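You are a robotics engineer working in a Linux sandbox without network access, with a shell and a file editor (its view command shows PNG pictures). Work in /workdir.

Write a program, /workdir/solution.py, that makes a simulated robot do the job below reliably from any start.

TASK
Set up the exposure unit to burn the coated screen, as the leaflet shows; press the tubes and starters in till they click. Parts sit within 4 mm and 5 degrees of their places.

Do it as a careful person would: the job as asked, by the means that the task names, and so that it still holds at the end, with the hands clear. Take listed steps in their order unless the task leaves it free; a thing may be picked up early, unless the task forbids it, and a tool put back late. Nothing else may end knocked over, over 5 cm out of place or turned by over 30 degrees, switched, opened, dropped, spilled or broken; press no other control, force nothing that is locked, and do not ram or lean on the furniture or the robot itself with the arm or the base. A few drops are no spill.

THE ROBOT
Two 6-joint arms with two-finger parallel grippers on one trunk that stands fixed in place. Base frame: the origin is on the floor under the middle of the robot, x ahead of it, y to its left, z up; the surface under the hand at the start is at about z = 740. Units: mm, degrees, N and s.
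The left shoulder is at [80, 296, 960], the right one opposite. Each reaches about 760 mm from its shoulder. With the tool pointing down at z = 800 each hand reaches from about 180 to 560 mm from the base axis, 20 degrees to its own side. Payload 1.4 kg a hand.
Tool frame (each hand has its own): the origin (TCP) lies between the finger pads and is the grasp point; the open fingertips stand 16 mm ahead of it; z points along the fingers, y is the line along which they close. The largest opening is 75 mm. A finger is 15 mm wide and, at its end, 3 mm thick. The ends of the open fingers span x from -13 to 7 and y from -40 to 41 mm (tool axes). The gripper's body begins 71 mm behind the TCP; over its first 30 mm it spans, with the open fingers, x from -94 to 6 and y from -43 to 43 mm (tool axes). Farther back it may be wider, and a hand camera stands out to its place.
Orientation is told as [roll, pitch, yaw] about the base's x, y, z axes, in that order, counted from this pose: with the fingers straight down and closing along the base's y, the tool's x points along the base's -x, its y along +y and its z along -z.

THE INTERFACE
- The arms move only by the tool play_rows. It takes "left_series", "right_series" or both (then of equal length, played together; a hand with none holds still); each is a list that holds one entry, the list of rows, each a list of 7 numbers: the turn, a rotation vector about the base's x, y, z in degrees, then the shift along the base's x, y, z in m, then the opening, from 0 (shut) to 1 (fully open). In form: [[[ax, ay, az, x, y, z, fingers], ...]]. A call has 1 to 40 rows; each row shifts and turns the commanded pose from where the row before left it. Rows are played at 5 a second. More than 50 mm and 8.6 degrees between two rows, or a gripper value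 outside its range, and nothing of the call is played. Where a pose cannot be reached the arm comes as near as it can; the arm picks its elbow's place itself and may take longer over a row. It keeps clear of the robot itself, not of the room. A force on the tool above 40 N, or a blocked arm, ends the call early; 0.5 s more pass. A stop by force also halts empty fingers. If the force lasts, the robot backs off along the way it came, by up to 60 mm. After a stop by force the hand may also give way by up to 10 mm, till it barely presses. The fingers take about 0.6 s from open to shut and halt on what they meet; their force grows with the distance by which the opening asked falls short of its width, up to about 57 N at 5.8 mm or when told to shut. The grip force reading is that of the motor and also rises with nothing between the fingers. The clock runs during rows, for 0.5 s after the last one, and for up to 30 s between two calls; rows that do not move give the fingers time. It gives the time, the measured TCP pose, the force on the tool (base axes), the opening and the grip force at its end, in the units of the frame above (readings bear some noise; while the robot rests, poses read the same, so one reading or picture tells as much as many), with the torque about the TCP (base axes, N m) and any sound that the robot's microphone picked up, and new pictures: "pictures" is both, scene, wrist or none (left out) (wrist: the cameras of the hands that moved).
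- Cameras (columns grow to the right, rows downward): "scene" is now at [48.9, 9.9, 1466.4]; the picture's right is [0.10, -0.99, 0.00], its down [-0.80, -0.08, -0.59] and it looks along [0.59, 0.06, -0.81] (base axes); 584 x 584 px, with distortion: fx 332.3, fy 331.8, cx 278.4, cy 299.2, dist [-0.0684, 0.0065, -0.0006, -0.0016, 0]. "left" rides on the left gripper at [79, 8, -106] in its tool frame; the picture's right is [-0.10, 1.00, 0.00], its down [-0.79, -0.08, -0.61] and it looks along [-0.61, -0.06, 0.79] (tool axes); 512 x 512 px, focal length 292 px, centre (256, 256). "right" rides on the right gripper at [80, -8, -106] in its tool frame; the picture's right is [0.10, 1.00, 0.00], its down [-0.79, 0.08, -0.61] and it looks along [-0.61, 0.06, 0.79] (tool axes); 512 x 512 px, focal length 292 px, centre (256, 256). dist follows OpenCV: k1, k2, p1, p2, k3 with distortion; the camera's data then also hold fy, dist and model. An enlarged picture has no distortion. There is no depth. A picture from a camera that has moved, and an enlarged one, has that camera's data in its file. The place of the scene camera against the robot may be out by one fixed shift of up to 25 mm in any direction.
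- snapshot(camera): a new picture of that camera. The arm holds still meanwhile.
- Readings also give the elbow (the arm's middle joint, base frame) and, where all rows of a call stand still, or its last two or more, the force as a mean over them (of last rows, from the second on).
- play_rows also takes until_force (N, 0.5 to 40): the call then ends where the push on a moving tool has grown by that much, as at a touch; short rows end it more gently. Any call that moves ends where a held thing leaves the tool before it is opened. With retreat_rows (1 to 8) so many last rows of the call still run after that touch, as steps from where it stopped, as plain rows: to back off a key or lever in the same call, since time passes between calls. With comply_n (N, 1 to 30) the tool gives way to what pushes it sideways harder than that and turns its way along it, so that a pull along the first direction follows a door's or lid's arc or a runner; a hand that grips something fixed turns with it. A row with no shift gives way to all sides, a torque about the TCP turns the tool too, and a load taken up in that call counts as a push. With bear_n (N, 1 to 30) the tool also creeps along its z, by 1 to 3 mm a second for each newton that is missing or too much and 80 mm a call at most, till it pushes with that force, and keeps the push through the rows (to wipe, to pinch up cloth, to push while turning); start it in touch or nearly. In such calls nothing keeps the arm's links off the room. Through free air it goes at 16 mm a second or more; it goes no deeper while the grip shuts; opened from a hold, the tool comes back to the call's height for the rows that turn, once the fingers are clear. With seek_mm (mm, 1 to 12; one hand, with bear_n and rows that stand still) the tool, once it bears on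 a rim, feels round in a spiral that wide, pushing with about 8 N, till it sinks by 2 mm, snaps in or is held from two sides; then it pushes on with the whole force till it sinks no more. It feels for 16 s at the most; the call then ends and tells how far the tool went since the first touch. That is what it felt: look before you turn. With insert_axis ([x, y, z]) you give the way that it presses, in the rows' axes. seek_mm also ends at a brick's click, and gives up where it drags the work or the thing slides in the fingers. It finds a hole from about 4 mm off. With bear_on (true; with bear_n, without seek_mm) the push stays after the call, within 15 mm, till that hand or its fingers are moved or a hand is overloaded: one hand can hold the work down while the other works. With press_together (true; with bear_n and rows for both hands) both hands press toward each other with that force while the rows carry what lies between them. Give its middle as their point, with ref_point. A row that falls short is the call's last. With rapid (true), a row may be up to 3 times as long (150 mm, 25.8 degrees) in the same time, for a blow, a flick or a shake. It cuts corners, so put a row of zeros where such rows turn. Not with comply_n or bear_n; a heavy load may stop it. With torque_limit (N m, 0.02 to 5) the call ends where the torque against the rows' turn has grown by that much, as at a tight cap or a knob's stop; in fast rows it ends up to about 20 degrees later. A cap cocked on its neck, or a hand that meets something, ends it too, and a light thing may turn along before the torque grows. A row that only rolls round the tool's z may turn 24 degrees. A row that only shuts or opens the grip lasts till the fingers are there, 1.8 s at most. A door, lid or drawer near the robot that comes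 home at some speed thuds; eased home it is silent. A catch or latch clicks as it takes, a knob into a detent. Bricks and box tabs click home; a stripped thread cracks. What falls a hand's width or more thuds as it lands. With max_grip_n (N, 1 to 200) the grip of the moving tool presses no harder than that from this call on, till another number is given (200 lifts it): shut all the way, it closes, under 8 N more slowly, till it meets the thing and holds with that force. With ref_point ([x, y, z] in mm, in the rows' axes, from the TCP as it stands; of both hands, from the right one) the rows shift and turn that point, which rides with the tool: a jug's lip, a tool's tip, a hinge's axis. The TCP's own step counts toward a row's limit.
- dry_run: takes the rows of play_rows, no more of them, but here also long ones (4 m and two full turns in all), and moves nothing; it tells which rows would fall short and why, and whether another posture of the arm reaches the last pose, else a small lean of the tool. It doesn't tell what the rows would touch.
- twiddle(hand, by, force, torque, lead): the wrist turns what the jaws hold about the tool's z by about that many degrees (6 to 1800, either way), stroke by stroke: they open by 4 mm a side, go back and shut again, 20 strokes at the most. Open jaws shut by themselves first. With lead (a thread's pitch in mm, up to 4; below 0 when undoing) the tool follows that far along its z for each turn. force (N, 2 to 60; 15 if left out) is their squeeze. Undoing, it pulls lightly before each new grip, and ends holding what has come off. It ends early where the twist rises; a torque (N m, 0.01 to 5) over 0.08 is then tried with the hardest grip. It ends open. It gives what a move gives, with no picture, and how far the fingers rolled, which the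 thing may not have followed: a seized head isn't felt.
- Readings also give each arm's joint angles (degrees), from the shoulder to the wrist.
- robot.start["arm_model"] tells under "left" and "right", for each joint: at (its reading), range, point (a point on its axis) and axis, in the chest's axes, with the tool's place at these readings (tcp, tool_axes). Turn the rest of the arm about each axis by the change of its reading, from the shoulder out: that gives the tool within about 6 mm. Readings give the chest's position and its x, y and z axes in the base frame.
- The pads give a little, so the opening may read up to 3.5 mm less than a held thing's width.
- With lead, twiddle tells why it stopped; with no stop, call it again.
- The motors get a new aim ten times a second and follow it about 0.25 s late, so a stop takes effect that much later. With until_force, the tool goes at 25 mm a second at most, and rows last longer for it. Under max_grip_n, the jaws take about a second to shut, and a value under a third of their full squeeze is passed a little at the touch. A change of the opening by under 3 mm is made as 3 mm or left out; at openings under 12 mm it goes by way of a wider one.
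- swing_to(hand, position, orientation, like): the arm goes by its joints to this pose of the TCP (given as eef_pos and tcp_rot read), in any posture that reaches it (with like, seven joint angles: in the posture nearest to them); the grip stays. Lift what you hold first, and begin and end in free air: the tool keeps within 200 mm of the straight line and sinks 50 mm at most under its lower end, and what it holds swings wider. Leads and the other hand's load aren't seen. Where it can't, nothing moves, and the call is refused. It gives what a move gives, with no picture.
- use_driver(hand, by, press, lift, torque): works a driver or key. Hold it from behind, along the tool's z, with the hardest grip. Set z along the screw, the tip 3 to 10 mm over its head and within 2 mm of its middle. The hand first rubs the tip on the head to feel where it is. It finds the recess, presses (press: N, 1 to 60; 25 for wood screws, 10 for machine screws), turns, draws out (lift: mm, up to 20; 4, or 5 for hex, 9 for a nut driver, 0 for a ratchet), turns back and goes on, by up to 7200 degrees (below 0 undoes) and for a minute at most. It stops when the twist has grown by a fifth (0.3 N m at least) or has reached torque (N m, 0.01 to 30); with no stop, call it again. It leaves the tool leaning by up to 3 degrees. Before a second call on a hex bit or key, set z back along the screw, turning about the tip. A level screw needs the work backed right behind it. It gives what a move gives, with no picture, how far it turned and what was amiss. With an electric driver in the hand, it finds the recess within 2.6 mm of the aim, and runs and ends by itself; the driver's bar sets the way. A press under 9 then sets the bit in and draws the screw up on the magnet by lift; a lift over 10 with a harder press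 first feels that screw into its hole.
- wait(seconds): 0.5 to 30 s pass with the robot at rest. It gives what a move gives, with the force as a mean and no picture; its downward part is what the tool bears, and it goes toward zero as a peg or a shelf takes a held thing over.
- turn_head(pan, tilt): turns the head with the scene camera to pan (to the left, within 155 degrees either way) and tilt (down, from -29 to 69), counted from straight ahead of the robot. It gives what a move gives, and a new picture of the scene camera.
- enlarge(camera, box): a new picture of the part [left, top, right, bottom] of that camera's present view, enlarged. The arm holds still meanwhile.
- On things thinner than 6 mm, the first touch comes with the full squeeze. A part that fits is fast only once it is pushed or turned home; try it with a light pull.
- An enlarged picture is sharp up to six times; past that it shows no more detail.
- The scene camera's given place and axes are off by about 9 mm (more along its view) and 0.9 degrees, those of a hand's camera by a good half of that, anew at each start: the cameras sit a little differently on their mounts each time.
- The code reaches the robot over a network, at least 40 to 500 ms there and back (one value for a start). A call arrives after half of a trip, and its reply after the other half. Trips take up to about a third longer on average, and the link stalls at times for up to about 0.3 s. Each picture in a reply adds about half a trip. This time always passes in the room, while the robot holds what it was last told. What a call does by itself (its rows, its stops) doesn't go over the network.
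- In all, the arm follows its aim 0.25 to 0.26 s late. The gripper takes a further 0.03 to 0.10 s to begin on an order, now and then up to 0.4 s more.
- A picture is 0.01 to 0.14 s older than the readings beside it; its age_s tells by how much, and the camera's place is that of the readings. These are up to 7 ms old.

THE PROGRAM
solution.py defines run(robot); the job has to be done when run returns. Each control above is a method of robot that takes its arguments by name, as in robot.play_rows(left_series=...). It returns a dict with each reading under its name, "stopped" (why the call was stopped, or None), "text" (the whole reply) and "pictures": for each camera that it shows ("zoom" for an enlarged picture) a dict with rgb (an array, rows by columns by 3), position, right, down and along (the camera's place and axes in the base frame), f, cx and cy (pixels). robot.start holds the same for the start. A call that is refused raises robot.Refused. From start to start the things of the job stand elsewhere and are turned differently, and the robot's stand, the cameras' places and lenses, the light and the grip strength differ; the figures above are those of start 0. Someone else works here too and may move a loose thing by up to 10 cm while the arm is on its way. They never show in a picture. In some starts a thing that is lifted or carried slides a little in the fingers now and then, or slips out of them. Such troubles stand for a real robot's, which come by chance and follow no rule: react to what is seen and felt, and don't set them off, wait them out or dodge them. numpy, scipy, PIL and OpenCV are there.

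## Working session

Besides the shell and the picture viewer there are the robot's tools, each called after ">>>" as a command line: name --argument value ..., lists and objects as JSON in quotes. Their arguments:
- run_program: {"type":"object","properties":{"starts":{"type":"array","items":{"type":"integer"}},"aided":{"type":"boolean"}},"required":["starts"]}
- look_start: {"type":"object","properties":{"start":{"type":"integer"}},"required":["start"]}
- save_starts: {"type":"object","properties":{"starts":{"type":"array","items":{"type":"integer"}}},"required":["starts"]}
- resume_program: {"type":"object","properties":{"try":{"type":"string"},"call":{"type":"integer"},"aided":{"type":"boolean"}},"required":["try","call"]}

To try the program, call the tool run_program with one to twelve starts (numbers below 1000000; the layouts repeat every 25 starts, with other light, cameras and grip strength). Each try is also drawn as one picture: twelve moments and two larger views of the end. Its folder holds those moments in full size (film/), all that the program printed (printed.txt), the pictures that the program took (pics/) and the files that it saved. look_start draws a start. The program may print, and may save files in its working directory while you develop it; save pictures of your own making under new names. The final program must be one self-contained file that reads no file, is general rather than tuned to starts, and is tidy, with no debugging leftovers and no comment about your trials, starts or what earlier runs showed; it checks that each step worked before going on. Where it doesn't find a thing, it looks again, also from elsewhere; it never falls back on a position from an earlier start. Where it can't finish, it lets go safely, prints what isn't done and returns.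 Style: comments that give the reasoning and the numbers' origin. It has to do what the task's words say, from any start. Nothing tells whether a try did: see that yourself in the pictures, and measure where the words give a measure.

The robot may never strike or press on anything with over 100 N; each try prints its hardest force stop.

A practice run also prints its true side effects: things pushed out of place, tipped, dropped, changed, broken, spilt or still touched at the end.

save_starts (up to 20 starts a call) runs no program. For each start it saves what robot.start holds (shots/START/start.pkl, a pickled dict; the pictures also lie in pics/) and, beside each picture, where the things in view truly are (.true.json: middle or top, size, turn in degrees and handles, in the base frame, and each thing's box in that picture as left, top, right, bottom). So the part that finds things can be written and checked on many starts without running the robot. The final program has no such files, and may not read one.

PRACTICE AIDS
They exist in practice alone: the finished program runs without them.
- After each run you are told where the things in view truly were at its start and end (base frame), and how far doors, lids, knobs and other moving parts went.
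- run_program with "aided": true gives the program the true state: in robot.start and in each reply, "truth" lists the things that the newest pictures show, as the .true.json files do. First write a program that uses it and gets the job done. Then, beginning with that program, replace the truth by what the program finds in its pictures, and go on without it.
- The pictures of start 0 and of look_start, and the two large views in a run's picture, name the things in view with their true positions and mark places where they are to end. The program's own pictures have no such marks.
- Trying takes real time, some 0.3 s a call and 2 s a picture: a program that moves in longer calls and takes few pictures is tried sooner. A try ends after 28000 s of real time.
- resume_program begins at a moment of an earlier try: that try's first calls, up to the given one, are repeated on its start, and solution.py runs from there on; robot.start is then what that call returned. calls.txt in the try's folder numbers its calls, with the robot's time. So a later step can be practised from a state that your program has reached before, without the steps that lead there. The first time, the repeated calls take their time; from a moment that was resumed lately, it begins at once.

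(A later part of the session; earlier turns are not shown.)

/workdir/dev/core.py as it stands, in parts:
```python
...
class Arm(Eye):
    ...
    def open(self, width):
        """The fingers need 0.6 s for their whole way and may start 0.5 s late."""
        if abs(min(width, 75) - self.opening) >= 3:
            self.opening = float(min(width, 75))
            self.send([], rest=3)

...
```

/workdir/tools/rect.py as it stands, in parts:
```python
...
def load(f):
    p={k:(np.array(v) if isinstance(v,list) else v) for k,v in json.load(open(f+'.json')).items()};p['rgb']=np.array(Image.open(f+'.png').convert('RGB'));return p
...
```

```bash
cd /workdir && cat src/40_vision.py src/50_finding.py
```

```text
# ------------------------------------------------------------------------------------------------
# Vision: a model's pose in a camera's frame is found by laying its edges on those of the picture.
# ------------------------------------------------------------------------------------------------

def tone(rgb):
    """Log brightness, log red over green and log green over blue; 12 levels calm the dark pixels."""
    return np.log(np.asarray(rgb, np.float32) + 12) @ np.float32([[1 / 3, 1, 0], [1 / 3, -1, 1], [1 / 3, 0, -1]])


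# For each pair of materials: the step of tone that their edge should show, in units of its spread.
# Where that is under 1.3 the step may have either sign, and any change of brightness will do.
_TONES = tone([colour for colour, _, _ in MATERIALS.values()])
_VARIANCES = np.square([(brightness, .07 * hue, .1 * hue) for _, brightness, hue in MATERIALS.values()])
STEP_SPREAD = np.sqrt(_VARIANCES[:, None] + _VARIANCES[None])
STEP = (_TONES[:, None] - _TONES[None]) / STEP_SPREAD
CONTRAST = norm(STEP, axis=2)
SIGNED = CONTRAST > 1.3
DIRECTIONS = 24  # into which edges are sorted for the coarse search


def sorted_direction(normals):
    return np.round(heading(normals) * DIRECTIONS / 360).astype(int) % DIRECTIONS


class View:
    """A picture without distortion. `given` is the camera's pose as the robot tells it."""

    def __init__(self, picture):
        self.rgb, self.f, self.size = picture['rgb'], picture['f'], np.array(picture['rgb'].shape[1::-1])
        self.centre = np.array([picture['cx'], picture['cy']]) - .5  # pixels' middles at whole numbers
        if 'dist' in picture:
            lens, ideal = (np.array([[self.f, 0, self.centre[0]], [0, fy, self.centre[1]], [0, 0, 1]])
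                           for fy in (picture['fy'], self.f))
            self.rgb = cv2.undistort(self.rgb, lens, np.array(picture['dist'], float), None, ideal)
        self.smooth = cv2.GaussianBlur(self.rgb.astype(np.float32), (0, 0), .8)
        u, _, v = np.linalg.svd(np.c_[picture['right'], picture['down'], picture['along']])
        self.given = pose(u @ v, picture['position'])
        self.maps = {}

    def pixel(self, points):
        return self.centre + self.f * points[..., :2] / np.maximum(points[..., 2:], 1)

    def ray(self, pixels):
        return unit(np.c_[(pixels - self.centre) / self.f, np.ones(len(pixels))])

    def linearise(self, M, points):
        """The pixels of a model's points at pose M, and how they move as M is nudged."""
        arms = points @ M[:3, :3].T
        seen = arms + M[:3, 3]
        moves = np.concatenate([np.broadcast_to(np.eye(3), (len(points), 3, 3)),
                                np.radians(1) * np.cross(np.eye(3), arms[:, None])], 1)
        slopes = (moves[..., :2] - moves[..., 2:] * (seen[:, :2] / seen[:, 2:])[:, None]) / seen[:, 2, None, None]
        return self.pixel(seen), self.f * slopes.transpose(0, 2, 1)

    def samples(self, model, M, others, spacing):
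        """Points on the model's visible edges, some pixels apart, with what lies on either side."""
        eye = inv(M)[:3, 3]
        facing = np.einsum('ekj,ej->ek', model.normals, eye - model.edges[:, 0]) > 0
        crease = facing.all(1) & (model.normals.prod(1).sum(1) < .9)
        ends = apply(M, model.edges)
        edge = np.flatnonzero(((facing.sum(1) == 1) | crease) & (ends[..., 2].max(1) > 25))
        lengths = np.minimum(norm(np.diff(self.pixel(ends[edge]), axis=1)[:, 0], axis=1), 1500) / spacing
        counts = np.diff(np.floor(np.r_[0, np.cumsum(lengths)] + .5)).astype(int)
        edge = np.repeat(edge, counts)
        part = (np.arange(len(edge)) - np.repeat(np.cumsum(counts) - counts, counts) + .5) / np.repeat(counts, counts)
        along = model.edges[edge, 1] - model.edges[edge, 0]
        points = model.edges[edge, 0] + along * part[:, None]
        seen = apply(M, points)
        pixels = self.pixel(seen)
        bodies = [(model, M), *others]
        keep = np.flatnonzero((seen[:, 2] > 25) & (pixels > 3).all(1) & (pixels < self.size - 4).all(1))
        keep = keep[cast(bodies, unit(seen[keep]))[0] > norm(seen[keep], axis=1) - .5]
        edge, along, points, pixels = edge[keep], along[keep], points[keep], pixels[keep]
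        normals = unit(self.pixel(apply(M, points + .1 * unit(along))) - pixels + 1e-12)[:, ::-1] * (-1, 1)
        _, stuff, faces = cast(bodies, self.ray(np.vstack([pixels + 1.5 * normals, pixels - 1.5 * normals])))
        stuff, faces = stuff.reshape(2, -1), faces.reshape(2, -1, 3)
        keep = (stuff[0] != stuff[1]) | (faces.prod(0).sum(1) < .9)
        # A rounded edge shows a little inside the sharp one, and as a crease it is blurred.
        both, radius = model.normals[edge].sum(1), model.rounding[edge]
        outward = unit(np.cross(along, eye - points))
        outward *= np.sign((outward * both).sum(1, keepdims=True))
        points = points + radius[:, None] * (np.where(crease[edge, None], unit(both), outward) - both)
        weights = np.clip(CONTRAST[stuff[0], stuff[1]] / 3, .3, 1) * np.where(crease[edge] & (radius > 0), .5, 1)
        normals = normals * np.where(stuff[0] < stuff[1], -1, 1)[:, None]
        return points[keep], normals[keep], np.sort(stuff, 0)[::-1, keep], weights[keep]

    def peaks(self, pixels, normals, pairs, reach):
        """How well the picture's edges along each normal suit the pair of materials, and where they lie."""
        steps = np.arange(-reach - 3, reach + 4)
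        lines = pixels[:, None] + steps[:, None] * normals[:, None]
        sideways = normals[:, None, ::-1] * (1.5, -1.5)
        colours = sum(cv2.remap(self.smooth, np.float32(lines + k * sideways), None, cv2.INTER_LINEAR,
                                borderMode=cv2.BORDER_REPLICATE) for k in (-1, 0, 1)) / 3
        slopes = norm(colours[:, 2:] - colours[:, :-2], axis=2)
        before, slope, after = slopes[:, 1:-3], slopes[:, 2:-2], slopes[:, 3:-1]
        peak = (slope >= before) & (slope > after)
        places = steps[3:-3] + peak * .5 * (before - after) / np.minimum(before - 2 * slope + after, -1e-6)
        strength = np.tanh(slope / (colours[:, 3:-3].mean(2) + 25) / .16)  # a step of a sixth is a clear edge
        tones, pairs = tone(colours), tuple(pairs)
        step = (tones[:, 5:-1] - tones[:, 1:-5]) / STEP_SPREAD[pairs][:, None]
        alike = (step * STEP[pairs][:, None]).sum(2) / (norm(step, axis=2) * CONTRAST[pairs][:, None] + 1e-6)
        return peak * strength * np.where(SIGNED[pairs][:, None], np.clip((alike - .15) / .5, 0, 1), 1), places

    def response(self, scale, first, second, direction):
        """A shrunk map, 0 to 1, of the edges between two materials that run in one direction."""
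        key = scale, first, second, direction
        if scale not in self.maps:
            tones = tone(cv2.resize(self.smooth, None, fx=1 / scale, fy=1 / scale, interpolation=cv2.INTER_AREA))
            self.maps[scale] = [cv2.Sobel(tones, -1, dx, 1 - dx) / 4 for dx in (1, 0)]
        pair = first, second
        if key[:3] not in self.maps:
            # Full marks go to 0.4 of the expected step, or to a change of brightness by a quarter.
            gauge = STEP[pair] / STEP_SPREAD[pair] / CONTRAST[pair] ** 2 / .4 if SIGNED[pair] else X / .25
            self.maps[key[:3]] = [slope @ np.float32(gauge) for slope in self.maps[scale]]
        if key not in self.maps:
            dx, dy = self.maps[key[:3]]
            c, s = np.float32([f(direction * 2 * np.pi / DIRECTIONS) for f in (np.cos, np.sin)])
            across = dx * c + dy * s
            sharp = np.clip((across if SIGNED[pair] else np.abs(across)) - 1.2 * np.abs(dy * c - dx * s), 0, 1)
            self.maps[key] = .3 * sharp + .7 * cv2.blur(cv2.dilate(sharp, np.ones((3, 3), np.uint8)), (3, 3))
        return self.maps[key]


class Fit:
    """A pose M in the camera's frame; score is the share of the model's edges that the picture bears out.

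    info and pull are the normal equations of the picture alone, for a step from M.
    """

    def __init__(self, M, score=0., count=0, info=None, pull=None):
        self.M, self.score, self.count, self.info, self.pull = M, score, count, info, pull


def search(view, model, M, root, others, tries=120):
    """Likely poses around M, best first; root @ root.T is the covariance of M.

    Shapes of the outline are drawn at random, and each is slid over the picture as a whole.
    """
    points, normals, pairs, weights = view.samples(model, M, others, 6)
    if len(points) < 12:
        return
    few = np.linspace(0, len(points) - 1, min(len(points), 220)).astype(int)
    points, normals, pairs, weights = points[few], normals[few], pairs[:, few], np.float32(weights[few])
    slopes = view.linearise(M, points)[1] @ root
    slide = slopes.mean(0)
    cov = slide @ slide.T + np.eye(2) / 2
    gain = slide.T @ inv(cov)
    reshape = np.eye(6) - gain @ slide
    bend = np.sqrt((np.einsum('ni,nij->nj', normals, slopes @ reshape) ** 2).sum(1).mean())
    span = 2.7 * np.sqrt(cov.diagonal().max())
    scale = int(np.clip(np.ceil(max(span / 30, bend / 2.5)), 2, 6))
    r = int(min(span / scale + 1, 45))
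    keys, which = np.unique(np.c_[pairs.T, sorted_direction(normals)], axis=0, return_inverse=True)
    maps = np.stack([view.response(scale, *key) for key in keys])
    border, last = 2 * r + 1, np.array(maps.shape[:0:-1])
    padded = np.pad(maps, ((0, 0), (border, border), (border, border)), constant_values=.25)
    windows = sliding_window_view(padded, (border, border), axis=(1, 2))
    slides = np.stack(np.meshgrid(*[np.arange(-r, r + 1) * scale] * 2), -1)
    unlikely = np.einsum('abi,ij,abj->ab', slides, inv(cov), slides)
    random, found = np.random.default_rng(0), []
    tries = int(np.clip(tries * (bend / scale / 2) ** 2, 4, tries))
    for k in range(tries * 3 // 2):
        z = reshape @ random.normal(size=6)
        z = 1.2 * z * (k > 0) if k < tries else found[k % 3][1] + .4 * z  # the last third polish the best
        pixels = view.pixel(apply(nudge(M, root @ z), points))
        cells = np.clip(np.round((pixels + .5) / scale - .5).astype(int), -r - 1, last + r) + r + 1
        scores = np.tensordot(weights / weights.sum(), windows[which.ravel(), cells[:, 1], cells[:, 0]], 1)
        scores = scores - .006 * (unlikely + z @ z)
        best = np.unravel_index(scores.argmax(), scores.shape)
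        found.append((scores[best], z, gain @ slides[best], pixels + slides[best]))
        found.sort(key=lambda entry: -entry[0])
    given = []
    for _, z, extra, pixels in found:
        if all(np.abs(pixels - other).max() > 3 * scale for other in given):
            given.append(pixels)
            z = z + extra
            for _ in range(2):
                now, slopes = view.linearise(nudge(M, root @ z), points)
                A = (slopes @ root).reshape(-1, 6)
                z = z + np.linalg.solve(A.T @ A + np.eye(6) * len(points) * .05, A.T @ (pixels - now).ravel())
            yield nudge(M, root @ z), scale


def refine(view, model, M, expected, root, others, reaches, spacing=5):
    """Pull the model's edges onto the picture's, looking so many pixels to either side."""
    for reach in reaches:
        points, normals, pairs, weights = view.samples(model, M, others, spacing)
        if len(points) < 12:
            return Fit(M)
        start, rows = view.pixel(apply(M, points)), np.arange(len(points))
        strengths, places = view.peaks(start, normals, pairs, reach)
        for tolerance in np.geomspace(reach / 1.6, max(reach / 5, .7), 5):
            pixels, slopes = view.linearise(M, points)
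            slopes = np.einsum('ni,nij->nj', normals, slopes)
            misses = places - ((pixels - start) * normals).sum(1)[:, None]
            likely = strengths * np.exp(-.5 * (misses / tolerance) ** 2)
            best = likely.argmax(1)
            trusted = slopes * (likely[rows, best] * weights / (2 * tolerance) ** 2)[:, None]
            info = trusted.T @ slopes
            pull = trusted.T @ misses[rows, best] + info @ gap(M, expected)
            M = nudge(expected, root @ np.linalg.solve(root.T @ info @ root + np.eye(6), root.T @ pull))
    score = (strengths * np.exp(-.5 * (misses / 1.2) ** 2)).max(1) @ weights / weights.sum()
    return Fit(M, score, len(points), info, pull - info @ gap(M, expected))


def locate(view, model, expected, cov, others=(), starts=3):
    """The best fit of a model that is expected at a pose with that covariance."""
    root = np.linalg.cholesky(cov + 1e-6 * np.eye(6))
    fits = [refine(view, model, M, expected, root, others, (2 * scale + 1, 4), 7)
            for _, (M, scale) in zip(range(starts), search(view, model, expected, root, others))]
    best = max(fits, key=lambda fit: fit.score, default=Fit(expected))
    return refine(view, model, best.M, expected, root, others, (4, 3))
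# ------------------------------------------------------------------------------------------------
# Finding things anywhere on the table, in a picture that is redrawn as if taken straight down.
# ------------------------------------------------------------------------------------------------

def overhead(views, camera, region):
    """One view, at 1 mm a pixel, of the region (x0, x1, y0, y1) from views that share a camera pose.

    The first view is the whole picture; the others are enlargements, each with its own exposure.
    """
    x0, x1, y0, y1 = region
    eye = camera[:3, 3]
    f, size = eye[2] - TABLE, (int(y1 - y0), int(x1 - x0))
    centre = np.array([y1 - eye[1], x1 - eye[0]])
    to_rays = camera[:3, :3].T @ np.c_[-Y, -X, -Z] @ np.array([[1, 0, -centre[0]], [0, 1, -centre[1]], [0, 0, f]])
    total, shares, whole = 0, 0, None
    for view in views:
        warp = np.array([[view.f, 0, view.centre[0]], [0, view.f, view.centre[1]], [0, 0, 1]]) @ to_rays
        feather = np.float32(np.outer(*(np.hanning(n) for n in view.size[::-1])))
        rgb, share = (cv2.warpPerspective(image, warp, size, flags=cv2.INTER_LINEAR | cv2.WARP_INVERSE_MAP)
                      for image in (np.float32(view.rgb), feather))
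        if whole is None:
            whole, share = rgb, share * 1e-4
        elif share.max() > .01:
            rgb *= whole[share > .01].mean(0) / rgb[share > .01].mean(0)
        total, shares = total + rgb * share[..., None], shares + share[..., None]
    rgb = np.uint8(np.clip(total / np.maximum(shares, 1e-12), 0, 255))
    return View(dict(rgb=rgb, f=f, cx=centre[0] + .5, cy=centre[1] + .5, position=eye, right=-Y, down=-X, along=-Z))


def scan(top, model, rests, count):
    """The likeliest world poses of a model in an overhead view; rests are its poses at x = y = 0.

    Seen straight down, a thing that slides over the table keeps its outline, but for the way its
    upright sides show. So one outline serves for a patch of some 350 mm.
    """
    scale = int(np.clip(model.radius / 15, 2, 6))  # larger things leave more slack between two yaws
    to_camera, found = inv(top.given), []
    patches = np.ceil(top.size / 350).astype(int)
    half = (top.size / patches / scale / 2).astype(int) + 1
    for index in np.ndindex(*patches):
        middle = (np.array(index) + .5) * top.size / patches
        best, which = np.zeros(2 * half[::-1], np.float32), np.zeros(2 * half[::-1], int)
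        for k, rest in enumerate(rests):
            M = to_camera @ rest
            M[:2, 3] = (middle - top.centre) * M[2, 3] / top.f
            points, normals, pairs, weights = top.samples(model, M, (), 2 * scale)
            corners = np.round((top.pixel(apply(M, points)) + .5) / scale - .5).astype(int) - half
            scores = np.zeros_like(best)
            for corner, pair, direction, weight in zip(corners, pairs.T, sorted_direction(normals), weights):
                edges = top.response(scale, *pair, direction)
                (left, up), (right, down) = np.maximum(corner, 0), np.minimum(corner + 2 * half, edges.shape[::-1])
                scores[up - corner[1]:down - corner[1], left - corner[0]:right - corner[0]] += \
                    edges[up:down, left:right] * np.float32(weight / weights.sum())
            which[scores > best] = k
            best = np.maximum(best, scores)
        peaks = np.argwhere((best >= cv2.dilate(best, np.ones((9, 9), np.uint8))) & (best > .2))
        for row, column in peaks:
            M = to_camera @ rests[which[row, column]]
            M[:2, 3] = (middle + (np.array([column, row]) - half) * scale - top.centre) * M[2, 3] / top.f
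            found.append((best[row, column], top.given @ M))
    top.maps.clear()
    return sorted(found, key=lambda entry: -entry[0])[:count]


def find_boards(top, covered):
    """The poses of the two boards, whose grain runs ahead while the table's runs from side to side."""
    brightness = cv2.GaussianBlur(np.ascontiguousarray(tone(top.rgb)[..., 0]), (0, 0), 1.2)
    grain = np.float32(cv2.medianBlur(np.uint8(np.clip(np.abs(cv2.Sobel(brightness, -1, 1, 0)) * 1500, 0, 255)), 7))
    level = 2.5 * np.percentile(grain, 25) + 1  # a quarter of the view is surely bare table
    grain = cv2.resize(np.where(covered, 0, np.clip(grain / level - 1, -1, 1)).astype(np.float32), None,
                       fx=.5, fy=.5, interpolation=cv2.INTER_AREA)
    height = top.given[2, 3] - TABLE - 9
    yaws = np.arange(-12, 12.1, 1)
    u, v = np.meshgrid(*[np.arange(-120, 121) * 2 * height / top.f] * 2)
    scores = []
    for c, s in zip(np.cos(np.radians(yaws)), np.sin(np.radians(yaws))):
        outside = np.maximum(np.abs(c * u - s * v) - 150, np.abs(s * u + c * v) - 170)
        scores.append(cv2.filter2D(grain, -1, np.float32(-np.sign(outside) * (np.abs(outside) < 25)),
                                   borderType=cv2.BORDER_CONSTANT))
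    scores, boards = np.array(scores), []
    for _ in range(2):
        k, row, column = np.unravel_index(scores.argmax(), scores.shape)
        scores[:, :, max(column - 150, 0):column + 150] = 0
        seen = np.r_[(2 * np.array([column, row]) + .5 - top.centre) * height / top.f, height]
        boards.append(shift(*apply(top.given, [seen])[0, :2], TABLE) @ turn(Z, yaws[k] - 90))
    return boards
```

```bash
cd /workdir && cat src/60_robot.py src/70_world.py
```

```text
# ------------------------------------------------------------------------------------------------
# The robot. Its readings and its cameras' places are off by millimetres and degrees, so one Kalman
# filter holds these errors together with the poses of all things, and every picture corrects both.
# ------------------------------------------------------------------------------------------------

class Belief:
    def __init__(self):
        self.x, self.P = np.zeros(0), np.zeros((0, 0))

    def add(self, cov):
        """New unknowns; gives their slots in the state."""
        self.x, self.P = np.r_[self.x, np.zeros(len(cov))], block_diag(self.P, cov)
        return np.arange(len(self.x) - len(cov), len(self.x))

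    def fade(self, slots, keep, cov):
        """Keep that share of some unknowns and add fresh doubt to them."""
        self.x[slots] *= keep
        self.P[slots] *= keep
        self.P[:, slots] *= keep
        self.P[np.ix_(slots, slots)] += cov

    def expect(self, measure):
        """The pose that measure(state) should have, and its slopes along all unknowns."""
        poses = measure(self.x + .01 * np.eye(len(self.x) + 1, len(self.x), -1))
        return poses[0], gap(poses[1:], poses[0]).T / .01

    def learn(self, slopes, noise, info, pull):
        """Take in a measured pose that comes as normal equations, which may be singular."""
        gain = self.P @ slopes.T @ inv(np.eye(6) + info @ (slopes @ self.P @ slopes.T + noise))
        self.x = self.x + gain @ pull
        self.P = self.P - gain @ info @ slopes @ self.P
        self.P = (self.P + self.P.T) / 2


class Thing:
    """Something that lies on the table, or rides on a carrier: an arm or another thing."""

    def __init__(self, belief, kind):
        self.belief, self.kind, self.model, self.slots = belief, kind, kind.model, belief.add(np.eye(6))
        self.carrier, self.base = None, None

    def put(self, T, cov, carrier=None):
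        frame = carrier.pose() if carrier else np.eye(4)
        self.carrier, self.base = carrier, inv(frame) @ T
        self.belief.fade(self.slots, 0, turned(cov, frame[:3, :3].T))

    def doubt(self, cov):
        self.belief.fade(self.slots, 1, turned(cov, self.carrier.pose()[:3, :3].T) if self.carrier else cov)

    def pose(self, x=None):
        x = self.belief.x if x is None else x
        local = nudge(self.base, x[..., self.slots])
        return self.carrier.pose(x) @ local if self.carrier else local


class Eye:
    """A camera. correction(state) carries its given pose into its true one."""

    def __init__(self, robot, belief, name):
        self.robot, self.belief, self.name = robot, belief, name
        self.lens = robot.start['pictures'][name]

    def camera(self):
        return self.correction(self.belief.x) @ self.given

    def picture(self, points, margin=0.):
        """A view that is enlarged, up to four times, on the points and so many mm around them."""
        lens, size = self.lens, len(self.lens['rgb'])
        seen = apply(inv(self.camera()), points)
        depth = np.maximum(seen[:, 2:], 30)
        flat = np.clip(seen[:, :2] / depth, -1.2, 1.2)
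        k1, k2 = lens.get('dist', (0, 0))[:2]
        squared = (flat ** 2).sum(1, keepdims=True)
        pixels = (lens['cx'], lens['cy']) + lens['f'] * flat * (1 + k1 * squared + k2 * squared ** 2)
        low, high = (pixels - margin * lens['f'] / depth).min(0), (pixels + margin * lens['f'] / depth).max(0)
        low, high = np.clip([low, high], 0, size)
        half = np.clip((high - low).max() / 2, size / 8, size / 2)
        if half > .45 * size:
            return View(self.robot.snapshot(camera=self.name)['pictures'][self.name])
        middle = np.clip((low + high) / 2, half, size - half)
        box = np.r_[middle - half, middle + half].tolist()
        return View(self.robot.enlarge(camera=self.name, box=box)['pictures']['zoom'])


class Head(Eye):
    def __init__(self, robot, belief):
        super().__init__(robot, belief, 'scene')
        self.given = View(self.lens).given
        self.offset = belief.add(spread(12, 12, 12))  # the one fixed shift of up to 25 mm
        self.mount = belief.add(spread(5, 5, 8, .6, .6, .6))

    def correction(self, x):
        mount = nudge(np.eye(4), x[..., self.mount])
        return pose(p=x[..., self.offset]) @ self.given @ mount @ inv(self.given)

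    def face(self, pan, tilt):
        view = View(self.robot.turn_head(pan=float(pan), tilt=float(tilt))['pictures']['scene'])
        self.given = view.given
        return view


class Arm(Eye):
    """An arm with its gripper and camera. It is told true poses, and works out what to command.

    The readings are off mainly by a fixed angle in each joint, the most in the wrist, in such a
    way that the TCP is about right in the middle of the arm's own half of the table. What that
    leaves unexplained is the play: about 1 mm and 0.3 degrees that change as the arm moves on.
    """
    PLAY = spread(1.2, 1.2, 1.2, .35, .35, .35)

    def __init__(self, robot, belief, name):
        super().__init__(robot, belief, name)
        self.side = 1 if name == 'left' else -1
        self.middle = inverse(self.side, shift(420, 250 * self.side, 800) @ DOWN)[0]
        self.zeros = belief.add(spread(1, 1, 1.3, 2.7, 1.7, 2.4))
        self.offset = belief.add(spread(4, 4, 4))
        self.mount = belief.add(spread(3.5, 3.5, 5, .35, .35, .35))
        self.play = belief.add(self.PLAY)
        self.reading = self.command = self.read(robot.start)
        self.seat = inv(self.reading) @ View(self.lens).given  # of the camera on the tool
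        self.lag = np.zeros(6)  # of the reading behind the command, in free air
        self.opening, self.held = 75., None
        self.note(robot.start)

    def read(self, reply):
        R = Rotation.from_euler('xyz', reply[self.name + '_tcp_rot'], degrees=True).as_matrix()
        return pose(R @ DOWN[:3, :3], reply[self.name + '_eef_pos'])

    def note(self, reply):
        """Take over the readings of a reply; the play is new after some 150 mm or 40 degrees."""
        before, self.reading = self.reading, self.read(reply)
        step = gap(self.reading, before)
        keep = np.exp(-(1 + norm(step[:3])) / 150 - norm(step[3:]) / 40)
        self.belief.fade(self.play, keep, (1 - keep ** 2) * self.PLAY)
        self.angles, self.given = inverse(self.side, self.reading)[0], self.reading @ self.seat
        self.width, self.force = reply[self.name + '_width'], np.array(reply[self.name + '_force'])

    def drift(self, x):
        """The shift that goes with the joints' errors."""
        erring = forward(self.side, self.middle + x[..., self.zeros])
        return x[..., self.offset] + x[..., self.play[:3]] + forward(self.side, self.middle)[:3, 3] - erring[..., :3, 3]

    def pose(self, x=None, angles=None):
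        """The tool's true pose, now or at other readings of the joints."""
        x = self.belief.x if x is None else x
        T = forward(self.side, (self.angles if angles is None else angles) + x[..., self.zeros])
        return nudge(T, np.concatenate([self.drift(x), x[..., self.play[3:]]], -1))

    def angles_for(self, T):
        """What the joints read when the tool truly is at T, and the reach to spare there."""
        x = self.belief.x
        angles, spare = inverse(self.side, nudge(T, -np.r_[self.drift(x), x[self.play[3:]]]))
        return angles - x[self.zeros], spare

    def correction(self, x):
        return self.pose(x) @ self.seat @ nudge(np.eye(4), x[..., self.mount]) @ inv(self.given)

    def send(self, commands, speed=40, rest=0, **options):
        """Move the command through these poses, so many mm a row, and stay for some rows."""
        rows = []
        for command in commands:
            step, self.command = gap(command, self.command), command
            count = int(np.ceil(max(norm(step[:3]) / speed, norm(step[3:]) / (speed / 5), 1e-3)))
            rows += [np.r_[step[3:] / count, step[:3] / count / 1000, self.opening / 75].tolist()] * count
        rows += [[0.] * 6 + [self.opening / 75]] * rest
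        for i in range(0, len(rows), 40):
            reply = self.robot.play_rows(**{self.name + '_series': [rows[i:i + 40]]}, **options)
            self.note(reply)
            if reply['stopped']:
                self.command = self.reading  # as the robot does after a stop
                break
        return reply

    def follow(self, angles, speed=40, free=True):
        """Go through these readings of the joints. The command leads by what the arm lagged before."""
        reply = self.send(nudge(forward(self.side, angles), self.lag), speed)
        if reply['stopped']:
            raise Stopped(self, reply['stopped'])
        if free:
            self.lag = gap(self.command, self.reading)

    def move(self, T, speed=20, free=True):
        self.follow([self.angles_for(T)[0]], speed, free)

    def settle(self, T, tolerance=.7, tries=4):
        """Move to T and correct what friction leaves over."""
        for _ in range(tries):
            self.move(T)
            miss = gap(T, self.pose())
            if norm(miss[:3]) < tolerance and norm(miss[3:]) < tolerance:
                break

    def open(self, width):
        """The fingers need 0.6 s for their whole way and may start 0.5 s late."""
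        if abs(min(width, 75) - self.opening) >= 3:
            self.opening = float(min(width, 75))
            self.send([], rest=3)

    def shut(self, squeeze):
        self.opening = 0.
        self.send([], rest=6, max_grip_n=squeeze)


class Trouble(Exception):
    """A step has gone wrong in a way that a fresh look and another try may mend."""


class Stopped(Trouble):
    def __init__(self, arm, why):
        super().__init__(f'the {arm.name} arm was stopped: {why}')
# ------------------------------------------------------------------------------------------------
# The world as the robot knows it, and the looks that keep it up to date.
# ------------------------------------------------------------------------------------------------

REGION = (200, 900, -720, 720)  # x and y of the table, as far as the arms reach and a little more
PARTS = {GLASS: 1, FILM: 1, SCREEN: 1, PAD: 1, TUBE: 3, STARTER: 3, WEIGHT: 2}  # large ones first
SURE = .55  # true fits score 0.6 to 0.95, chance ones mostly under 0.45


def clearance(points, room, bodies):
    """The least distance, up to 20 mm, from each set of points (..., k, 3) to the table and the bodies."""
    flat, room = points.reshape(-1, 3), np.broadcast_to(room, points.shape[:-1]).ravel()
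    free = np.minimum(flat[:, 2] - TABLE, room + 20)
    for model, T in bodies:
        corners = apply(T, model.corners)
        near = np.flatnonzero(((flat + free[:, None] > corners.min(0)) & (flat - free[:, None] < corners.max(0))).all(1))
        local, reach = apply(inv(T), flat[near]), np.maximum(free[near, None], 0)
        for (planes, _, _), (low, high) in zip(model.solids if len(near) else (), model.boxes):
            i = np.flatnonzero(((local + reach > low) & (local - reach < high)).all(1))
            free[near[i]] = np.minimum(free[near[i]], (local[i] @ planes[:, :3].T + planes[:, 3]).max(1))
    return (free - room).reshape(points.shape[:-1]).min(-1)


class World:
    def __init__(self, robot):
        self.belief = Belief()
        self.head = Head(robot, self.belief)
        self.arms = [Arm(robot, self.belief, name) for name in ('left', 'right')]
        self.case, self.leaflet = Thing(self.belief, CASE), Thing(self.belief, LEAFLET)
        self.boards = [Thing(self.belief, BOARD), Thing(self.belief, LAMP_BOARD)]
        self.parts = [Thing(self.belief, kind) for kind, count in PARTS.items() for _ in range(count)]
        self.fences = []

    def things(self, *without):
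        """All that has been found and not been lost since."""
        return [thing for thing in (self.case, self.leaflet, *self.boards, *self.parts)
                if thing.base is not None and thing not in without]

    def bodies(self, *without):
        return [(thing.model, thing.pose()) for thing in self.things(*without)] + self.fences

    def around(self, eye, view, thing):
        """What may hide the thing or lie behind it, in the camera's frame. Boards are wood like the table."""
        to_camera = inv(eye.correction(self.belief.x) @ view.given)
        bodies = [(other.model, other.pose()) for other in self.things(thing, *self.boards)]
        bodies += [(hand_model(round(arm.width)), arm.pose()) for arm in self.arms]
        return [(model, to_camera @ T) for model, T in bodies]

    def expect(self, eye, view, thing):
        return self.belief.expect(lambda x: inv(eye.correction(x) @ view.given) @ thing.pose(x))

    def learn(self, eye, view, thing, fit):
        """The filter trusts a fit only as far as the model is true (0.12 mm) and edges are sharp (0.25 px)."""
        M, slopes = self.expect(eye, view, thing)
        distance = norm(M[:3, 3])
        error = np.hypot(.12, .25 * distance / view.f)
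        noise = spread([error] * 3, [np.degrees(1.5 * error / thing.model.radius)] * 3)
        noise[:3, :3] += np.outer(M[:3, 3], M[:3, 3]) * (error / thing.model.radius) ** 2
        self.belief.learn(slopes, noise, fit.info, fit.pull + fit.info @ gap(fit.M, M))

    def look(self, eye, thing, astray=None):
        """Measure a thing where it should be, or else within the covariance `astray`. Tells if it was seen."""
        points = apply(thing.pose(), thing.model.corners)
        view = eye.picture(points, 12 if astray is None else 12 + 1.5 * np.sqrt(astray[0, 0]))
        M, slopes = self.expect(eye, view, thing)
        cov = 2 * slopes @ self.belief.P @ slopes.T + spread([.7] * 6)
        others = self.around(eye, view, thing)
        fit = locate(view, thing.model, M, cov, others)
        if astray is not None:
            wider = locate(view, thing.model, M, cov + turned(astray, eye.camera()[:3, :3].T), others)
            if wider.score > max(fit.score + .03, SURE):
                fit = wider
                thing.doubt(astray)
        if fit.score < SURE or fit.count < 25:
            return False
        self.learn(eye, view, thing, fit)
        return True

    def calibrate_camera(self, arm):
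        """Find where the hand's camera sits on the tool, from the fingertips in its picture."""
        view = arm.picture(apply(arm.pose(), block(-25, 7, -45, 45, -28, TIP)), 10)
        M, slopes = self.belief.expect(lambda x: inv(arm.correction(x) @ view.given) @ arm.pose(x))
        fit = locate(view, fingertips(round(arm.width, 1)), M, 2 * slopes @ self.belief.P @ slopes.T)
        if fit.score > SURE:
            self.belief.learn(slopes, spread(.3, .3, .5, .3, .3, .3), fit.info, fit.pull + fit.info @ gap(fit.M, M))
        return fit.score > SURE

    def overview(self, pan, tilt):
        """An overhead view of the table, from the scene camera's picture and eight enlargements."""
        views = [self.head.face(pan, tilt)]
        xs, ys = np.linspace(*REGION[:2], 3), np.linspace(*REGION[2:], 5)
        for x, y in itertools.product(range(2), range(4)):
            views.append(self.head.picture(block(*xs[x:x + 2], *ys[y:y + 2], TABLE, TABLE + 1), 15))
        return overhead(views, self.head.given, REGION)

    def find(self, top, kind, things):
        """Search the overhead view for these things of one kind; those not found stay lost."""
        camera = self.head.correction(self.belief.x) @ top.given
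        # Parts lie on the table or 9 mm higher on a board, and lean by up to 20 degrees across its edge.
        fixed = kind in (CASE, LEAFLET)
        height, lean = (.1, .05) if fixed else (5, 3 if kind.model.radius > 50 else 8)
        rests = shift(z=TABLE + (0 if fixed else 7)) @ kind.yawed(np.clip(1100 / kind.model.radius, 4, 20))
        fits = []
        for _, T in scan(top, kind.model, rests, 12 + 6 * len(things)):
            M = inv(top.given) @ T
            if len(fits) < 3 + 2 * len(things) and not self.overlaps(kind, camera @ M):
                others = self.around(self.head, top, None)
                fit = locate(top, kind.model, M, turned(spread(5, 5, 10, *[lean + 1] * 2, 5), camera[:3, :3].T), others, 2)
                fits.append((fit, T))
        things = list(things)
        for fit, rest in sorted(fits, key=lambda entry: -entry[0].score):
            T = camera @ fit.M
            if things and fit.score > SURE and not self.overlaps(kind, T):
                thing = things.pop()
                step = gap(T, rest) * (1, 1, 0, 0, 0, 1)
                thing.put(nudge(rest, step), spread(100, 100, height, lean, lean, 20))
                self.learn(self.head, top, thing, fit)

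    def overlaps(self, kind, T):
        """Whether a thing at T would be in the place of one already found, or behind the leaflet."""
        points = apply(T, np.r_[[kind.model.centres.mean(0)], .6 * kind.model.corners + .4 * kind.model.centres.mean(0)])
        for other in self.things(*self.boards):
            low, high = other.model.corners.min(0), other.model.corners.max(0)
            if other is self.leaflet:
                low, high = low - (60, 0, 0), high + (60, 500, 0)
            local = apply(inv(other.pose()), points)
            if ((local > low - (0, 0, 10)) & (local < high)).all(1).any():
                return True
        return False

    def survey(self, pan, tilt):
        """Look over the whole table for all that is not yet found or has been lost."""
        top = self.overview(pan, tilt)
        for kind in (CASE, LEAFLET, *PARTS):
            lost = [thing for thing in (self.case, self.leaflet, *self.parts) if thing.kind is kind and thing.base is None]
            if lost:
                self.find(top, kind, lost)
        if not self.fences:
            self.find_ground(top)

    def find_ground(self, top):
        """Find the boards, and fence off what lies well beyond them and has not been looked at."""
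        correction = self.head.correction(self.belief.x)
        covered = np.zeros(top.rgb.shape[:2], np.uint8)
        for thing in self.things():
            pixels = top.pixel(apply(inv(correction @ top.given) @ thing.pose(), thing.model.corners))
            cv2.fillConvexPoly(covered, cv2.convexHull(np.int32(pixels)), 1)
        boards = find_boards(top, covered > 0)
        tubes = [thing.pose()[:3, 3] for thing in self.things() if thing.kind is TUBE]
        boards.sort(key=lambda T: -sum(norm(T[:3, 3] - place) for place in tubes))
        for board, T in zip(self.boards, boards):
            M = inv(top.given) @ T
            fit = locate(top, board.model, M, turned(spread(3, 3, 3, .3, .3, .7), top.given[:3, :3].T),
                         self.around(self.head, top, board))
            board.put(nudge(T, gap(correction @ T, T) * (1, 1, 0, 0, 0, 1)), spread(100, 100, .1, .05, .05, 20))
            if fit.count:
                self.learn(self.head, top, board, fit)
        # Laundry lies, and a wall may stand, from some 290 and 310 mm beyond a board's middle.
        right, left = sorted(board.pose()[1, 3] for board in self.boards)
        self.fences = [(Model([(block(0, 1000, left + 300, left + 600, TABLE, 1500), 'clear')]), np.eye(4)),
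                       (Model([(block(0, 1000, right - 600, right - 285, TABLE, TABLE + 65), 'clear')]), np.eye(4))]
```

```bash
cd /workdir && cat dev/dbg.py tools/fake.py tools/find2.py tools/build.py tools/mont.py tools/showlog.py; cat solution.py; ls runs shots
```

```text
from core import *
import pickle,time,json
from PIL import Image
np.set_printoptions(precision=2,suppress=True,linewidth=170)
def draw(view,items,zoom=1,text='',gamma=.75):
    """items: (model, M, others)"""
    im=cv2.resize((255*(view.rgb/255.)**gamma).astype(np.uint8),None,fx=zoom,fy=zoom,interpolation=cv2.INTER_CUBIC)
    for model,M,others in items:
        P,n,pairs,w=view.samples(model,M,others,5)
        if not len(P): continue
        u=view.pixel(apply(M,P));s,pl=view.peaks(u,n,pairs,3);like=(s*np.exp(-.5*(pl/1.2)**2)).max(1)
        for q,l in zip(u,like): cv2.circle(im,tuple(int(x*16) for x in((q+.5)*zoom-.5)),16,(0,255,0) if l>.4 else (255,0,0),-1,shift=4)
    cv2.putText(im,text,(5,20),0,.6,(255,255,0),2)
    return im
def sheet(ims,cols,f='/workdir/v/a.png',size=None):
    if size: ims=[cv2.resize(i,(size,size),interpolation=cv2.INTER_AREA) for i in ims]
    h=max(i.shape[0] for i in ims);n=max(i.shape[1] for i in ims);M=np.zeros((h*((len(ims)+cols-1)//cols),n*cols,3),np.uint8)
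    for k,i in enumerate(ims): M[k//cols*h:k//cols*h+i.shape[0],k%cols*n:k%cols*n+i.shape[1]]=i
    Image.fromarray(M).save(f)
def readpose(r,h): return pose(Rotation.from_euler('xyz',r[h+'_tcp_rot'],degrees=True).as_matrix()@DOWN[:3,:3],r[h+'_eef_pos'])
STARTS=[0,1,2,3,4,5,7,8,11,12,13,14]
import sys;sys.path.insert(0,'/workdir/dev')
from dbg import *
import core
NAMES=dict(glass='plate',film='positive')
class Fake:
    def __init__(s,n):
        s.start=pickle.load(open(f'/workdir/shots/{n}/start.pkl','rb'));s.L=pickle.load(open(f'/workdir/runs/008_start{n}/log.pkl','rb'))
        s.truth=pickle.load(open(f'/workdir/runs/008_start{n}/truth.pkl','rb'))+[t for t in json.load(open(f'/workdir/shots/{n}/pics/000_scene.true.json'))['things']]
def world(n):
    r=Fake(n);w=World(r)
    for a in w.arms: a.note(r.L[0]['read'])
    V=[View(e['pic']) for e in r.L if e['name'] in('scene','tile')];w.head.given=V[0].given
    w.top=overhead(V,V[0].given,REGION);w.overview=lambda *a:w.top;w.truth=r.truth
    return w
from fake import *
ims=[]
for n in map(int,sys.argv[1:]):
    t0=time.time();w=world(n);sc={};L=w.learn
    def learn(eye,view,thing,fit): sc[thing]=fit.score;L(eye,view,thing,fit)
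    w.learn=learn;w.survey(0,0);o=[];errs=[]
    for th in (w.case,*w.boards,*w.parts,w.leaflet):
        if th.base is None: o.append('LOST '+th.kind.name);continue
        T=th.pose();c=apply(T,[(th.model.corners.min(0)+th.model.corners.max(0))/2])[0]
        C=[t for t in w.truth if t['name'].endswith(NAMES.get(th.kind.name,th.kind.name))]
        if not C: o.append('%s %.0f'%(th.kind.name[:3],100*sc[th]));continue
        t=min(C,key=lambda t:norm(t['centre']-c));e=c-t['centre'];ye=(heading(T[:3,0])-t['yaw']+180)%360-180
        if th is w.case: e0=e*(1,1,0)
        e=e-e0
        if th.kind in(PAD,SCREEN): ye=(ye+90)%180-90
        o.append('%s%.0f(%.0f,%.0f%s)'%(th.kind.name[:3],100*sc[th],norm(e[:2]),e[2],',%.0f'%ye if th.model.radius>71 or th.kind is PAD else ''))
    print(n,'%.0fs'%(time.time()-t0),e0[:2],' '.join(o))
    cam=inv(w.head.correction(w.belief.x)@w.top.given);ims.append(draw(w.top,[(t.model,cam@t.pose(),[]) for t in w.things()]))
    pickle.dump((w.belief.x,w.belief.P,[(t.base) for t in (w.case,w.leaflet,*w.boards,*w.parts)],w.fences),open(f'dev/w{n}.pkl','wb'))
sheet(ims[:2],1)
import glob,sys
src='\n\n'.join(open(f).read().rstrip('\n')+'\n' for f in sorted(glob.glob('/workdir/src/*.py')))
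open('/workdir/dev/core.py','w').write(src)
if 'final' in sys.argv: open('/workdir/solution.py','w').write(src)
print(len(src.splitlines()),'lines')
import sys
from PIL import Image
def mont(files,out,cols=2,scale=1.0):
    ims=[Image.open(f).convert('RGB') for f in files]
    ims=[i.resize((int(i.width*scale),int(i.height*scale)),Image.LANCZOS) for i in ims]
    w=max(i.width for i in ims);h=max(i.height for i in ims)
    rows=(len(ims)+cols-1)//cols
    M=Image.new('RGB',(w*cols,h*rows))
    for k,i in enumerate(ims): M.paste(i,((k%cols)*w,(k//cols)*h))
    M.save(out)
if __name__=='__main__':
    mont(sys.argv[4:],sys.argv[1],int(sys.argv[2]),float(sys.argv[3]))
import sys,pickle,numpy as np
from PIL import Image,ImageDraw
L=pickle.load(open(sys.argv[1],'rb'))
cols=int(sys.argv[2]);sc=float(sys.argv[3]);names=sys.argv[4:]
E=[(i,e) for i,e in enumerate(L) if e['name'] in names or str(i) in names]
n=int(512*sc)
M=Image.new('RGB',(n*cols,n*((len(E)+cols-1)//cols)))
for k,(i,e) in enumerate(E):
    im=Image.fromarray((255*(e['pic']['rgb']/255.)**.75).astype(np.uint8)).resize((n,n),Image.LANCZOS)
    ImageDraw.Draw(im).text((3,3),f"{i} {e['name']}",fill=(255,255,0))
    M.paste(im,((k%cols)*n,(k//cols)*n))
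M.save('v/a.png')
import sys
sys.path.insert(0,'/workdir/dev')
from ex import *
import builtins,ex
ex.print=lambda *a,**k:None
def run(robot):
    x=X(robot)
    park={h:fk(h,[12*SIDE[h],-15,-20,-10,0,0]) for h in SIDE}
    for h in SIDE: x.goj(h,park[h])
    r=robot.turn_head(pan=robot.start['head pan, tilt'][0],tilt=58);p=r['pictures']['scene'];x.keep('scene',p)
    truth=r['truth'];pickle.dump(truth,open('truth.pkl','wb'))
    for i in range(4):
        for j in range(2):
            l=i*(584-190)/3;t=160+j*120
            x.zoom('scene',[l,t,l+190,t+190],'tile')
    RAD=dict(case=160,plate=150,positive=100,screen=105,pad=85,weight=60,tube=85,starter=60)
    things=[t for t in truth if t['name'].split()[-1] in RAD]
    for k,t in enumerate(things):
        n=t['name'].split()[-1]
        from vis import View
        u=proj(p,t['centre']);d=(u-[p['cx'],p['cy']])/p['f'];u=np.array([p['cx'],p['cy']])+p['f']*d*(1+p['dist'][0]*(d@d)+p['dist'][1]*(d@d)**2)
        s=p['f']*RAD[n]/((np.array(t['centre'])-p['position'])@p['along']);u=np.clip(u,s,584-s)
        x.zoom('scene',[u[0]-s,u[1]-s,u[0]+s,u[1]+s],'z_'+n);x.log[-1]['truth']=t
    rng=np.random.default_rng(int(things[0]['centre'][0]))
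    for h in SIDE:
        T=pose(R0,(400,120*SIDE[h],930));x.goj(h,T)
        for g in(1,.3,0):
            x.go(h,T,g);x.go(h,T,g)
            if g!=.3: x.snap(h,'finger_full')
            x.zoom(h,[140,130,380,370],'finger');x.log[-1]['hand']=h
        x.g[h]=.6
        for t in things:
            n=t['name'].split()[-1]
            if n!='case' and (t['centre'][1]>0)!=(h=='left'): continue
            for rep in range(4 if n=='case' else 1):
              for tr in range(300):
                R=rz(rng.uniform(-150,150))@ry(rng.normal()*tr/6)@R0
                c=np.array(t['centre'])+[*rng.normal(size=2)*(25 if n=='case' else 1),0]
                T=pose(R,c+R@[-22,0,-75])
                low=min((T@[*q,1])[2] for q in((0,40,16),(0,-40,16),(-97,70,-55),(-97,-70,-55),(90,0,-98)))
                U=T.copy();U[2,3]+=60
                if ok(h,T) and ok(h,U) and low>815 and (T@[-44,0,-200,1])[1]<things[0]['centre'][1]+480:
                    V=x.C[h].copy();V[2,3]=max(V[2,3],890)
                    if ok(h,V): x.go(h,V)
                    x.goj(h,U);x.go(h,T,step=20);q=x.snap(h,'h_'+n);x.log[-1].update(truth=t,hand=h,cmd=T)
                    if n in('weight','starter','pad'): x.zoom(h,box(q,t['centre'],RAD[n]),'hz_'+n);x.log[-1].update(truth=t,hand=h)
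                    break
        x.goj(h,park[h])
    x.save()
runs:
001_start0
004_start0
005_start0
006_start0
007_start0
008_start0
008_start1
008_start11
008_start12
008_start13
008_start14
008_start2
008_start3
008_start4
008_start5
008_start7
008_start8

shots:
0
1
10
11
12
13
14
2
3
4
5
6
7
8
9
```

View /workdir/start0/pics/000_scene.png

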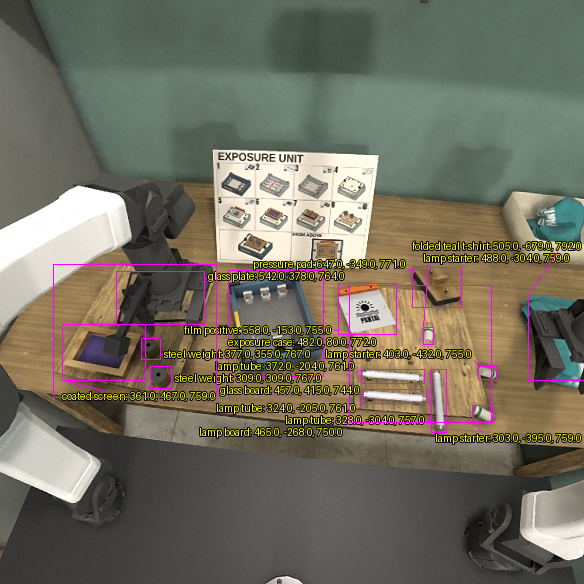

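```bash
cd /workdir && ls runs/001_start0 runs/001_start0/pics runs/004_start0/pics | head -60; ls v; cat runs/008_start5/printed.txt | head -60; python - <<'E'
import json
for n in (0,5):
    d=json.load(open(f'shots/{n}/pics/000_scene.true.json'))
    for t in d['things']: print(t)
    print({k:v for k,v in d.items() if k!='things'})
E
```

```text
runs/001_start0:
calls.txt
film
film.png
pics
printed.txt
solution.py

runs/001_start0/pics:
000_left.json
000_left.png
000_right.json
000_right.png
000_scene.json
000_scene.png
001_zoom.json
001_zoom.png
002_zoom.json
002_zoom.png
003_zoom.json
003_zoom.png
004_zoom.json
004_zoom.png
005_zoom.json
005_zoom.png
006_zoom.json
006_zoom.png
007_zoom.json
007_zoom.png
008_zoom.json
008_zoom.png

runs/004_start0/pics:
000_left.json
000_left.png
000_right.json
000_right.png
000_scene.json
000_scene.png
a.png
b.png
case.png
o1.txt
o2.txt
pad.png
plate.png
positive.png
screen.png
starter.png
tube.png
weight.png
{'name': 'exposure case', 'centre': [482.0, 80.0, 772.0], 'size': [228.0, 182.0, 65.0], 'yaw': -161.0, 'tilt': 0, 'foot_top_z': [740.0, 805.0], 'box': [228, 270, 323, 376]}
{'name': 'glass plate', 'centre': [542.0, 378.0, 764.0], 'size': [216.0, 168.0, 30.0], 'yaw': -81.0, 'tilt': 0, 'foot_top_z': [749.0, 779.0], 'box': [116, 271, 204, 324]}
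{'name': 'film positive', 'centre': [558.0, -153.0, 755.0], 'size': [120.0, 126.0, 13.0], 'yaw': -71.0, 'tilt': 0, 'foot_top_z': [749.0, 762.0], 'box': [338, 283, 396, 334]}
{'name': 'coated screen', 'centre': [361.0, 467.0, 759.0], 'size': [150.0, 110.0, 20.0], 'yaw': -94.0, 'tilt': 0, 'foot_top_z': [749.0, 769.0], 'box': [62, 324, 145, 380]}
{'name': 'pressure pad', 'centre': [647.0, -349.0, 771.0], 'size': [115.0, 75.0, 47.0], 'yaw': -160.0, 'tilt': 7, 'foot_top_z': [740.0, 803.0], 'box': [412, 267, 461, 307]}
{'name': 'steel weight', 'centre': [377.0, 355.0, 767.0], 'size': [36.0, 36.0, 36.0], 'yaw': 18.0, 'tilt': 0, 'foot_top_z': [749.0, 785.0], 'box': [141, 338, 160, 359]}
{'name': 'steel weight', 'centre': [309.0, 309.0, 767.0], 'size': [36.0, 36.0, 36.0], 'yaw': -22.0, 'tilt': 0, 'foot_top_z': [749.0, 785.0], 'box': [150, 366, 171, 388]}
{'name': 'lamp tube', 'centre': [324.0, -205.0, 761.0], 'size': [136.0, 16.0, 16.0], 'yaw': -89.0, 'tilt': 7, 'foot_top_z': [752.0, 769.0], 'box': [362, 389, 426, 403]}
{'name': 'lamp starter', 'centre': [303.0, -395.0, 759.0], 'size': [21.0, 21.0, 36.0], 'yaw': -23.0, 'tilt': 90, 'foot_top_z': [747.0, 771.0], 'box': [472, 405, 493, 422]}
{'name': 'lamp tube', 'centre': [372.0, -204.0, 761.0], 'size': [136.0, 16.0, 16.0], 'yaw': -89.0, 'tilt': 7, 'foot_top_z': [752.0, 769.0], 'box': [361, 369, 424, 383]}
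{'name': 'lamp starter', 'centre': [403.0, -432.0, 755.0], 'size': [21.0, 21.0, 36.0], 'yaw': -117.0, 'tilt': 110, 'foot_top_z': [738.0, 773.0], 'box': [478, 366, 496, 379]}
{'name': 'lamp tube', 'centre': [328.0, -304.0, 757.0], 'size': [136.0, 16.0, 16.0], 'yaw': 176.0, 'tilt': 9, 'foot_top_z': [748.0, 766.0], 'box': [431, 369, 446, 432]}
{'name': 'lamp starter', 'centre': [488.0, -304.0, 759.0], 'size': [21.0, 21.0, 36.0], 'yaw': -102.0, 'tilt': 90, 'foot_top_z': [748.0, 771.0], 'box': [423, 327, 433, 344]}
{'name': 'lamp board', 'centre': [465.0, -268.0, 750.0], 'size': [300.0, 340.0, 21.0], 'yaw': -89.0, 'tilt': 0, 'foot_top_z': [740.0, 761.0], 'box': [349, 285, 491, 422]}
{'name': 'glass board', 'centre': [457.0, 415.0, 744.0], 'size': [300.0, 340.0, 9.0], 'yaw': -94.0, 'tilt': 0, 'foot_top_z': [740.0, 749.0], 'box': [53, 264, 216, 397]}
{'name': 'folded teal t-shirt', 'centre': [505.0, -679.0, 792.0], 'size': [215.0, 244.0, 21.0], 'yaw': -90.0, 'tilt': 0, 'foot_top_z': [781.0, 802.0], 'box': [528, 295, 586, 380]}
{'time_s': 0.0}
{'name': 'exposure case', 'centre': [464.0, -52.0, 772.0], 'size': [228.0, 182.0, 65.0], 'yaw': -175.0, 'tilt': 0, 'foot_top_z': [740.0, 805.0], 'box': [254, 228, 345, 332]}
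{'name': 'glass plate', 'centre': [542.0, 324.0, 764.0], 'size': [216.0, 168.0, 30.0], 'yaw': -88.0, 'tilt': 0, 'foot_top_z': [749.0, 779.0], 'box': [100, 237, 173, 298]}
{'name': 'film positive', 'centre': [544.0, -245.0, 755.0], 'size': [120.0, 126.0, 13.0], 'yaw': -90.0, 'tilt': 0, 'foot_top_z': [749.0, 762.0], 'box': [349, 239, 394, 274]}
{'name': 'coated screen', 'centre': [366.0, 362.0, 759.0], 'size': [150.0, 110.0, 20.0], 'yaw': -88.0, 'tilt': 0, 'foot_top_z': [749.0, 769.0], 'box': [81, 302, 155, 355]}
{'name': 'pressure pad', 'centre': [613.0, -445.0, 772.0], 'size': [115.0, 75.0, 47.0], 'yaw': 145.0, 'tilt': 0, 'foot_top_z': [749.0, 796.0], 'box': [416, 204, 458, 249]}
{'name': 'steel weight', 'centre': [264.0, 245.0, 757.0], 'size': [36.0, 36.0, 36.0], 'yaw': 84.0, 'tilt': 90, 'foot_top_z': [733.0, 780.0], 'box': [154, 357, 175, 379]}
{'name': 'steel weight', 'centre': [308.0, 178.0, 767.0], 'size': [36.0, 36.0, 36.0], 'yaw': 36.0, 'tilt': 0, 'foot_top_z': [749.0, 785.0], 'box': [186, 335, 206, 356]}
{'name': 'lamp tube', 'centre': [325.0, -266.0, 761.0], 'size': [136.0, 16.0, 16.0], 'yaw': -90.0, 'tilt': 7, 'foot_top_z': [752.0, 769.0], 'box': [364, 323, 426, 334]}
{'name': 'lamp starter', 'centre': [415.0, -294.0, 759.0], 'size': [21.0, 21.0, 36.0], 'yaw': 87.0, 'tilt': 90, 'foot_top_z': [747.0, 771.0], 'box': [394, 289, 404, 301]}
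{'name': 'lamp tube', 'centre': [373.0, -266.0, 761.0], 'size': [136.0, 16.0, 16.0], 'yaw': -90.0, 'tilt': 7, 'foot_top_z': [752.0, 769.0], 'box': [361, 305, 420, 314]}
{'name': 'lamp starter', 'centre': [342.0, -460.0, 759.0], 'size': [21.0, 21.0, 36.0], 'yaw': -61.0, 'tilt': 90, 'foot_top_z': [747.0, 771.0], 'box': [466, 308, 484, 324]}
{'name': 'lamp tube', 'centre': [446.0, -415.0, 757.0], 'size': [136.0, 16.0, 16.0], 'yaw': -38.0, 'tilt': 9, 'foot_top_z': [748.0, 766.0], 'box': [430, 259, 455, 302]}
{'name': 'lamp starter', 'centre': [270.0, -362.0, 750.0], 'size': [21.0, 21.0, 36.0], 'yaw': 165.0, 'tilt': 90, 'foot_top_z': [738.0, 762.0], 'box': [431, 343, 451, 356]}
{'name': 'lamp board', 'centre': [466.0, -331.0, 750.0], 'size': [300.0, 340.0, 21.0], 'yaw': -90.0, 'tilt': 0, 'foot_top_z': [740.0, 761.0], 'box': [348, 223, 487, 346]}
{'name': 'glass board', 'centre': [467.0, 321.0, 744.0], 'size': [300.0, 340.0, 9.0], 'yaw': -88.0, 'tilt': 0, 'foot_top_z': [740.0, 749.0], 'box': [71, 235, 205, 364]}
{'time_s': 0.0}
```

```bash
cd /workdir && python tools/mont.py v/a.png 3 0.62 runs/001_start0/pics/00[1-8]_zoom.png
```

```text
(no output)
```

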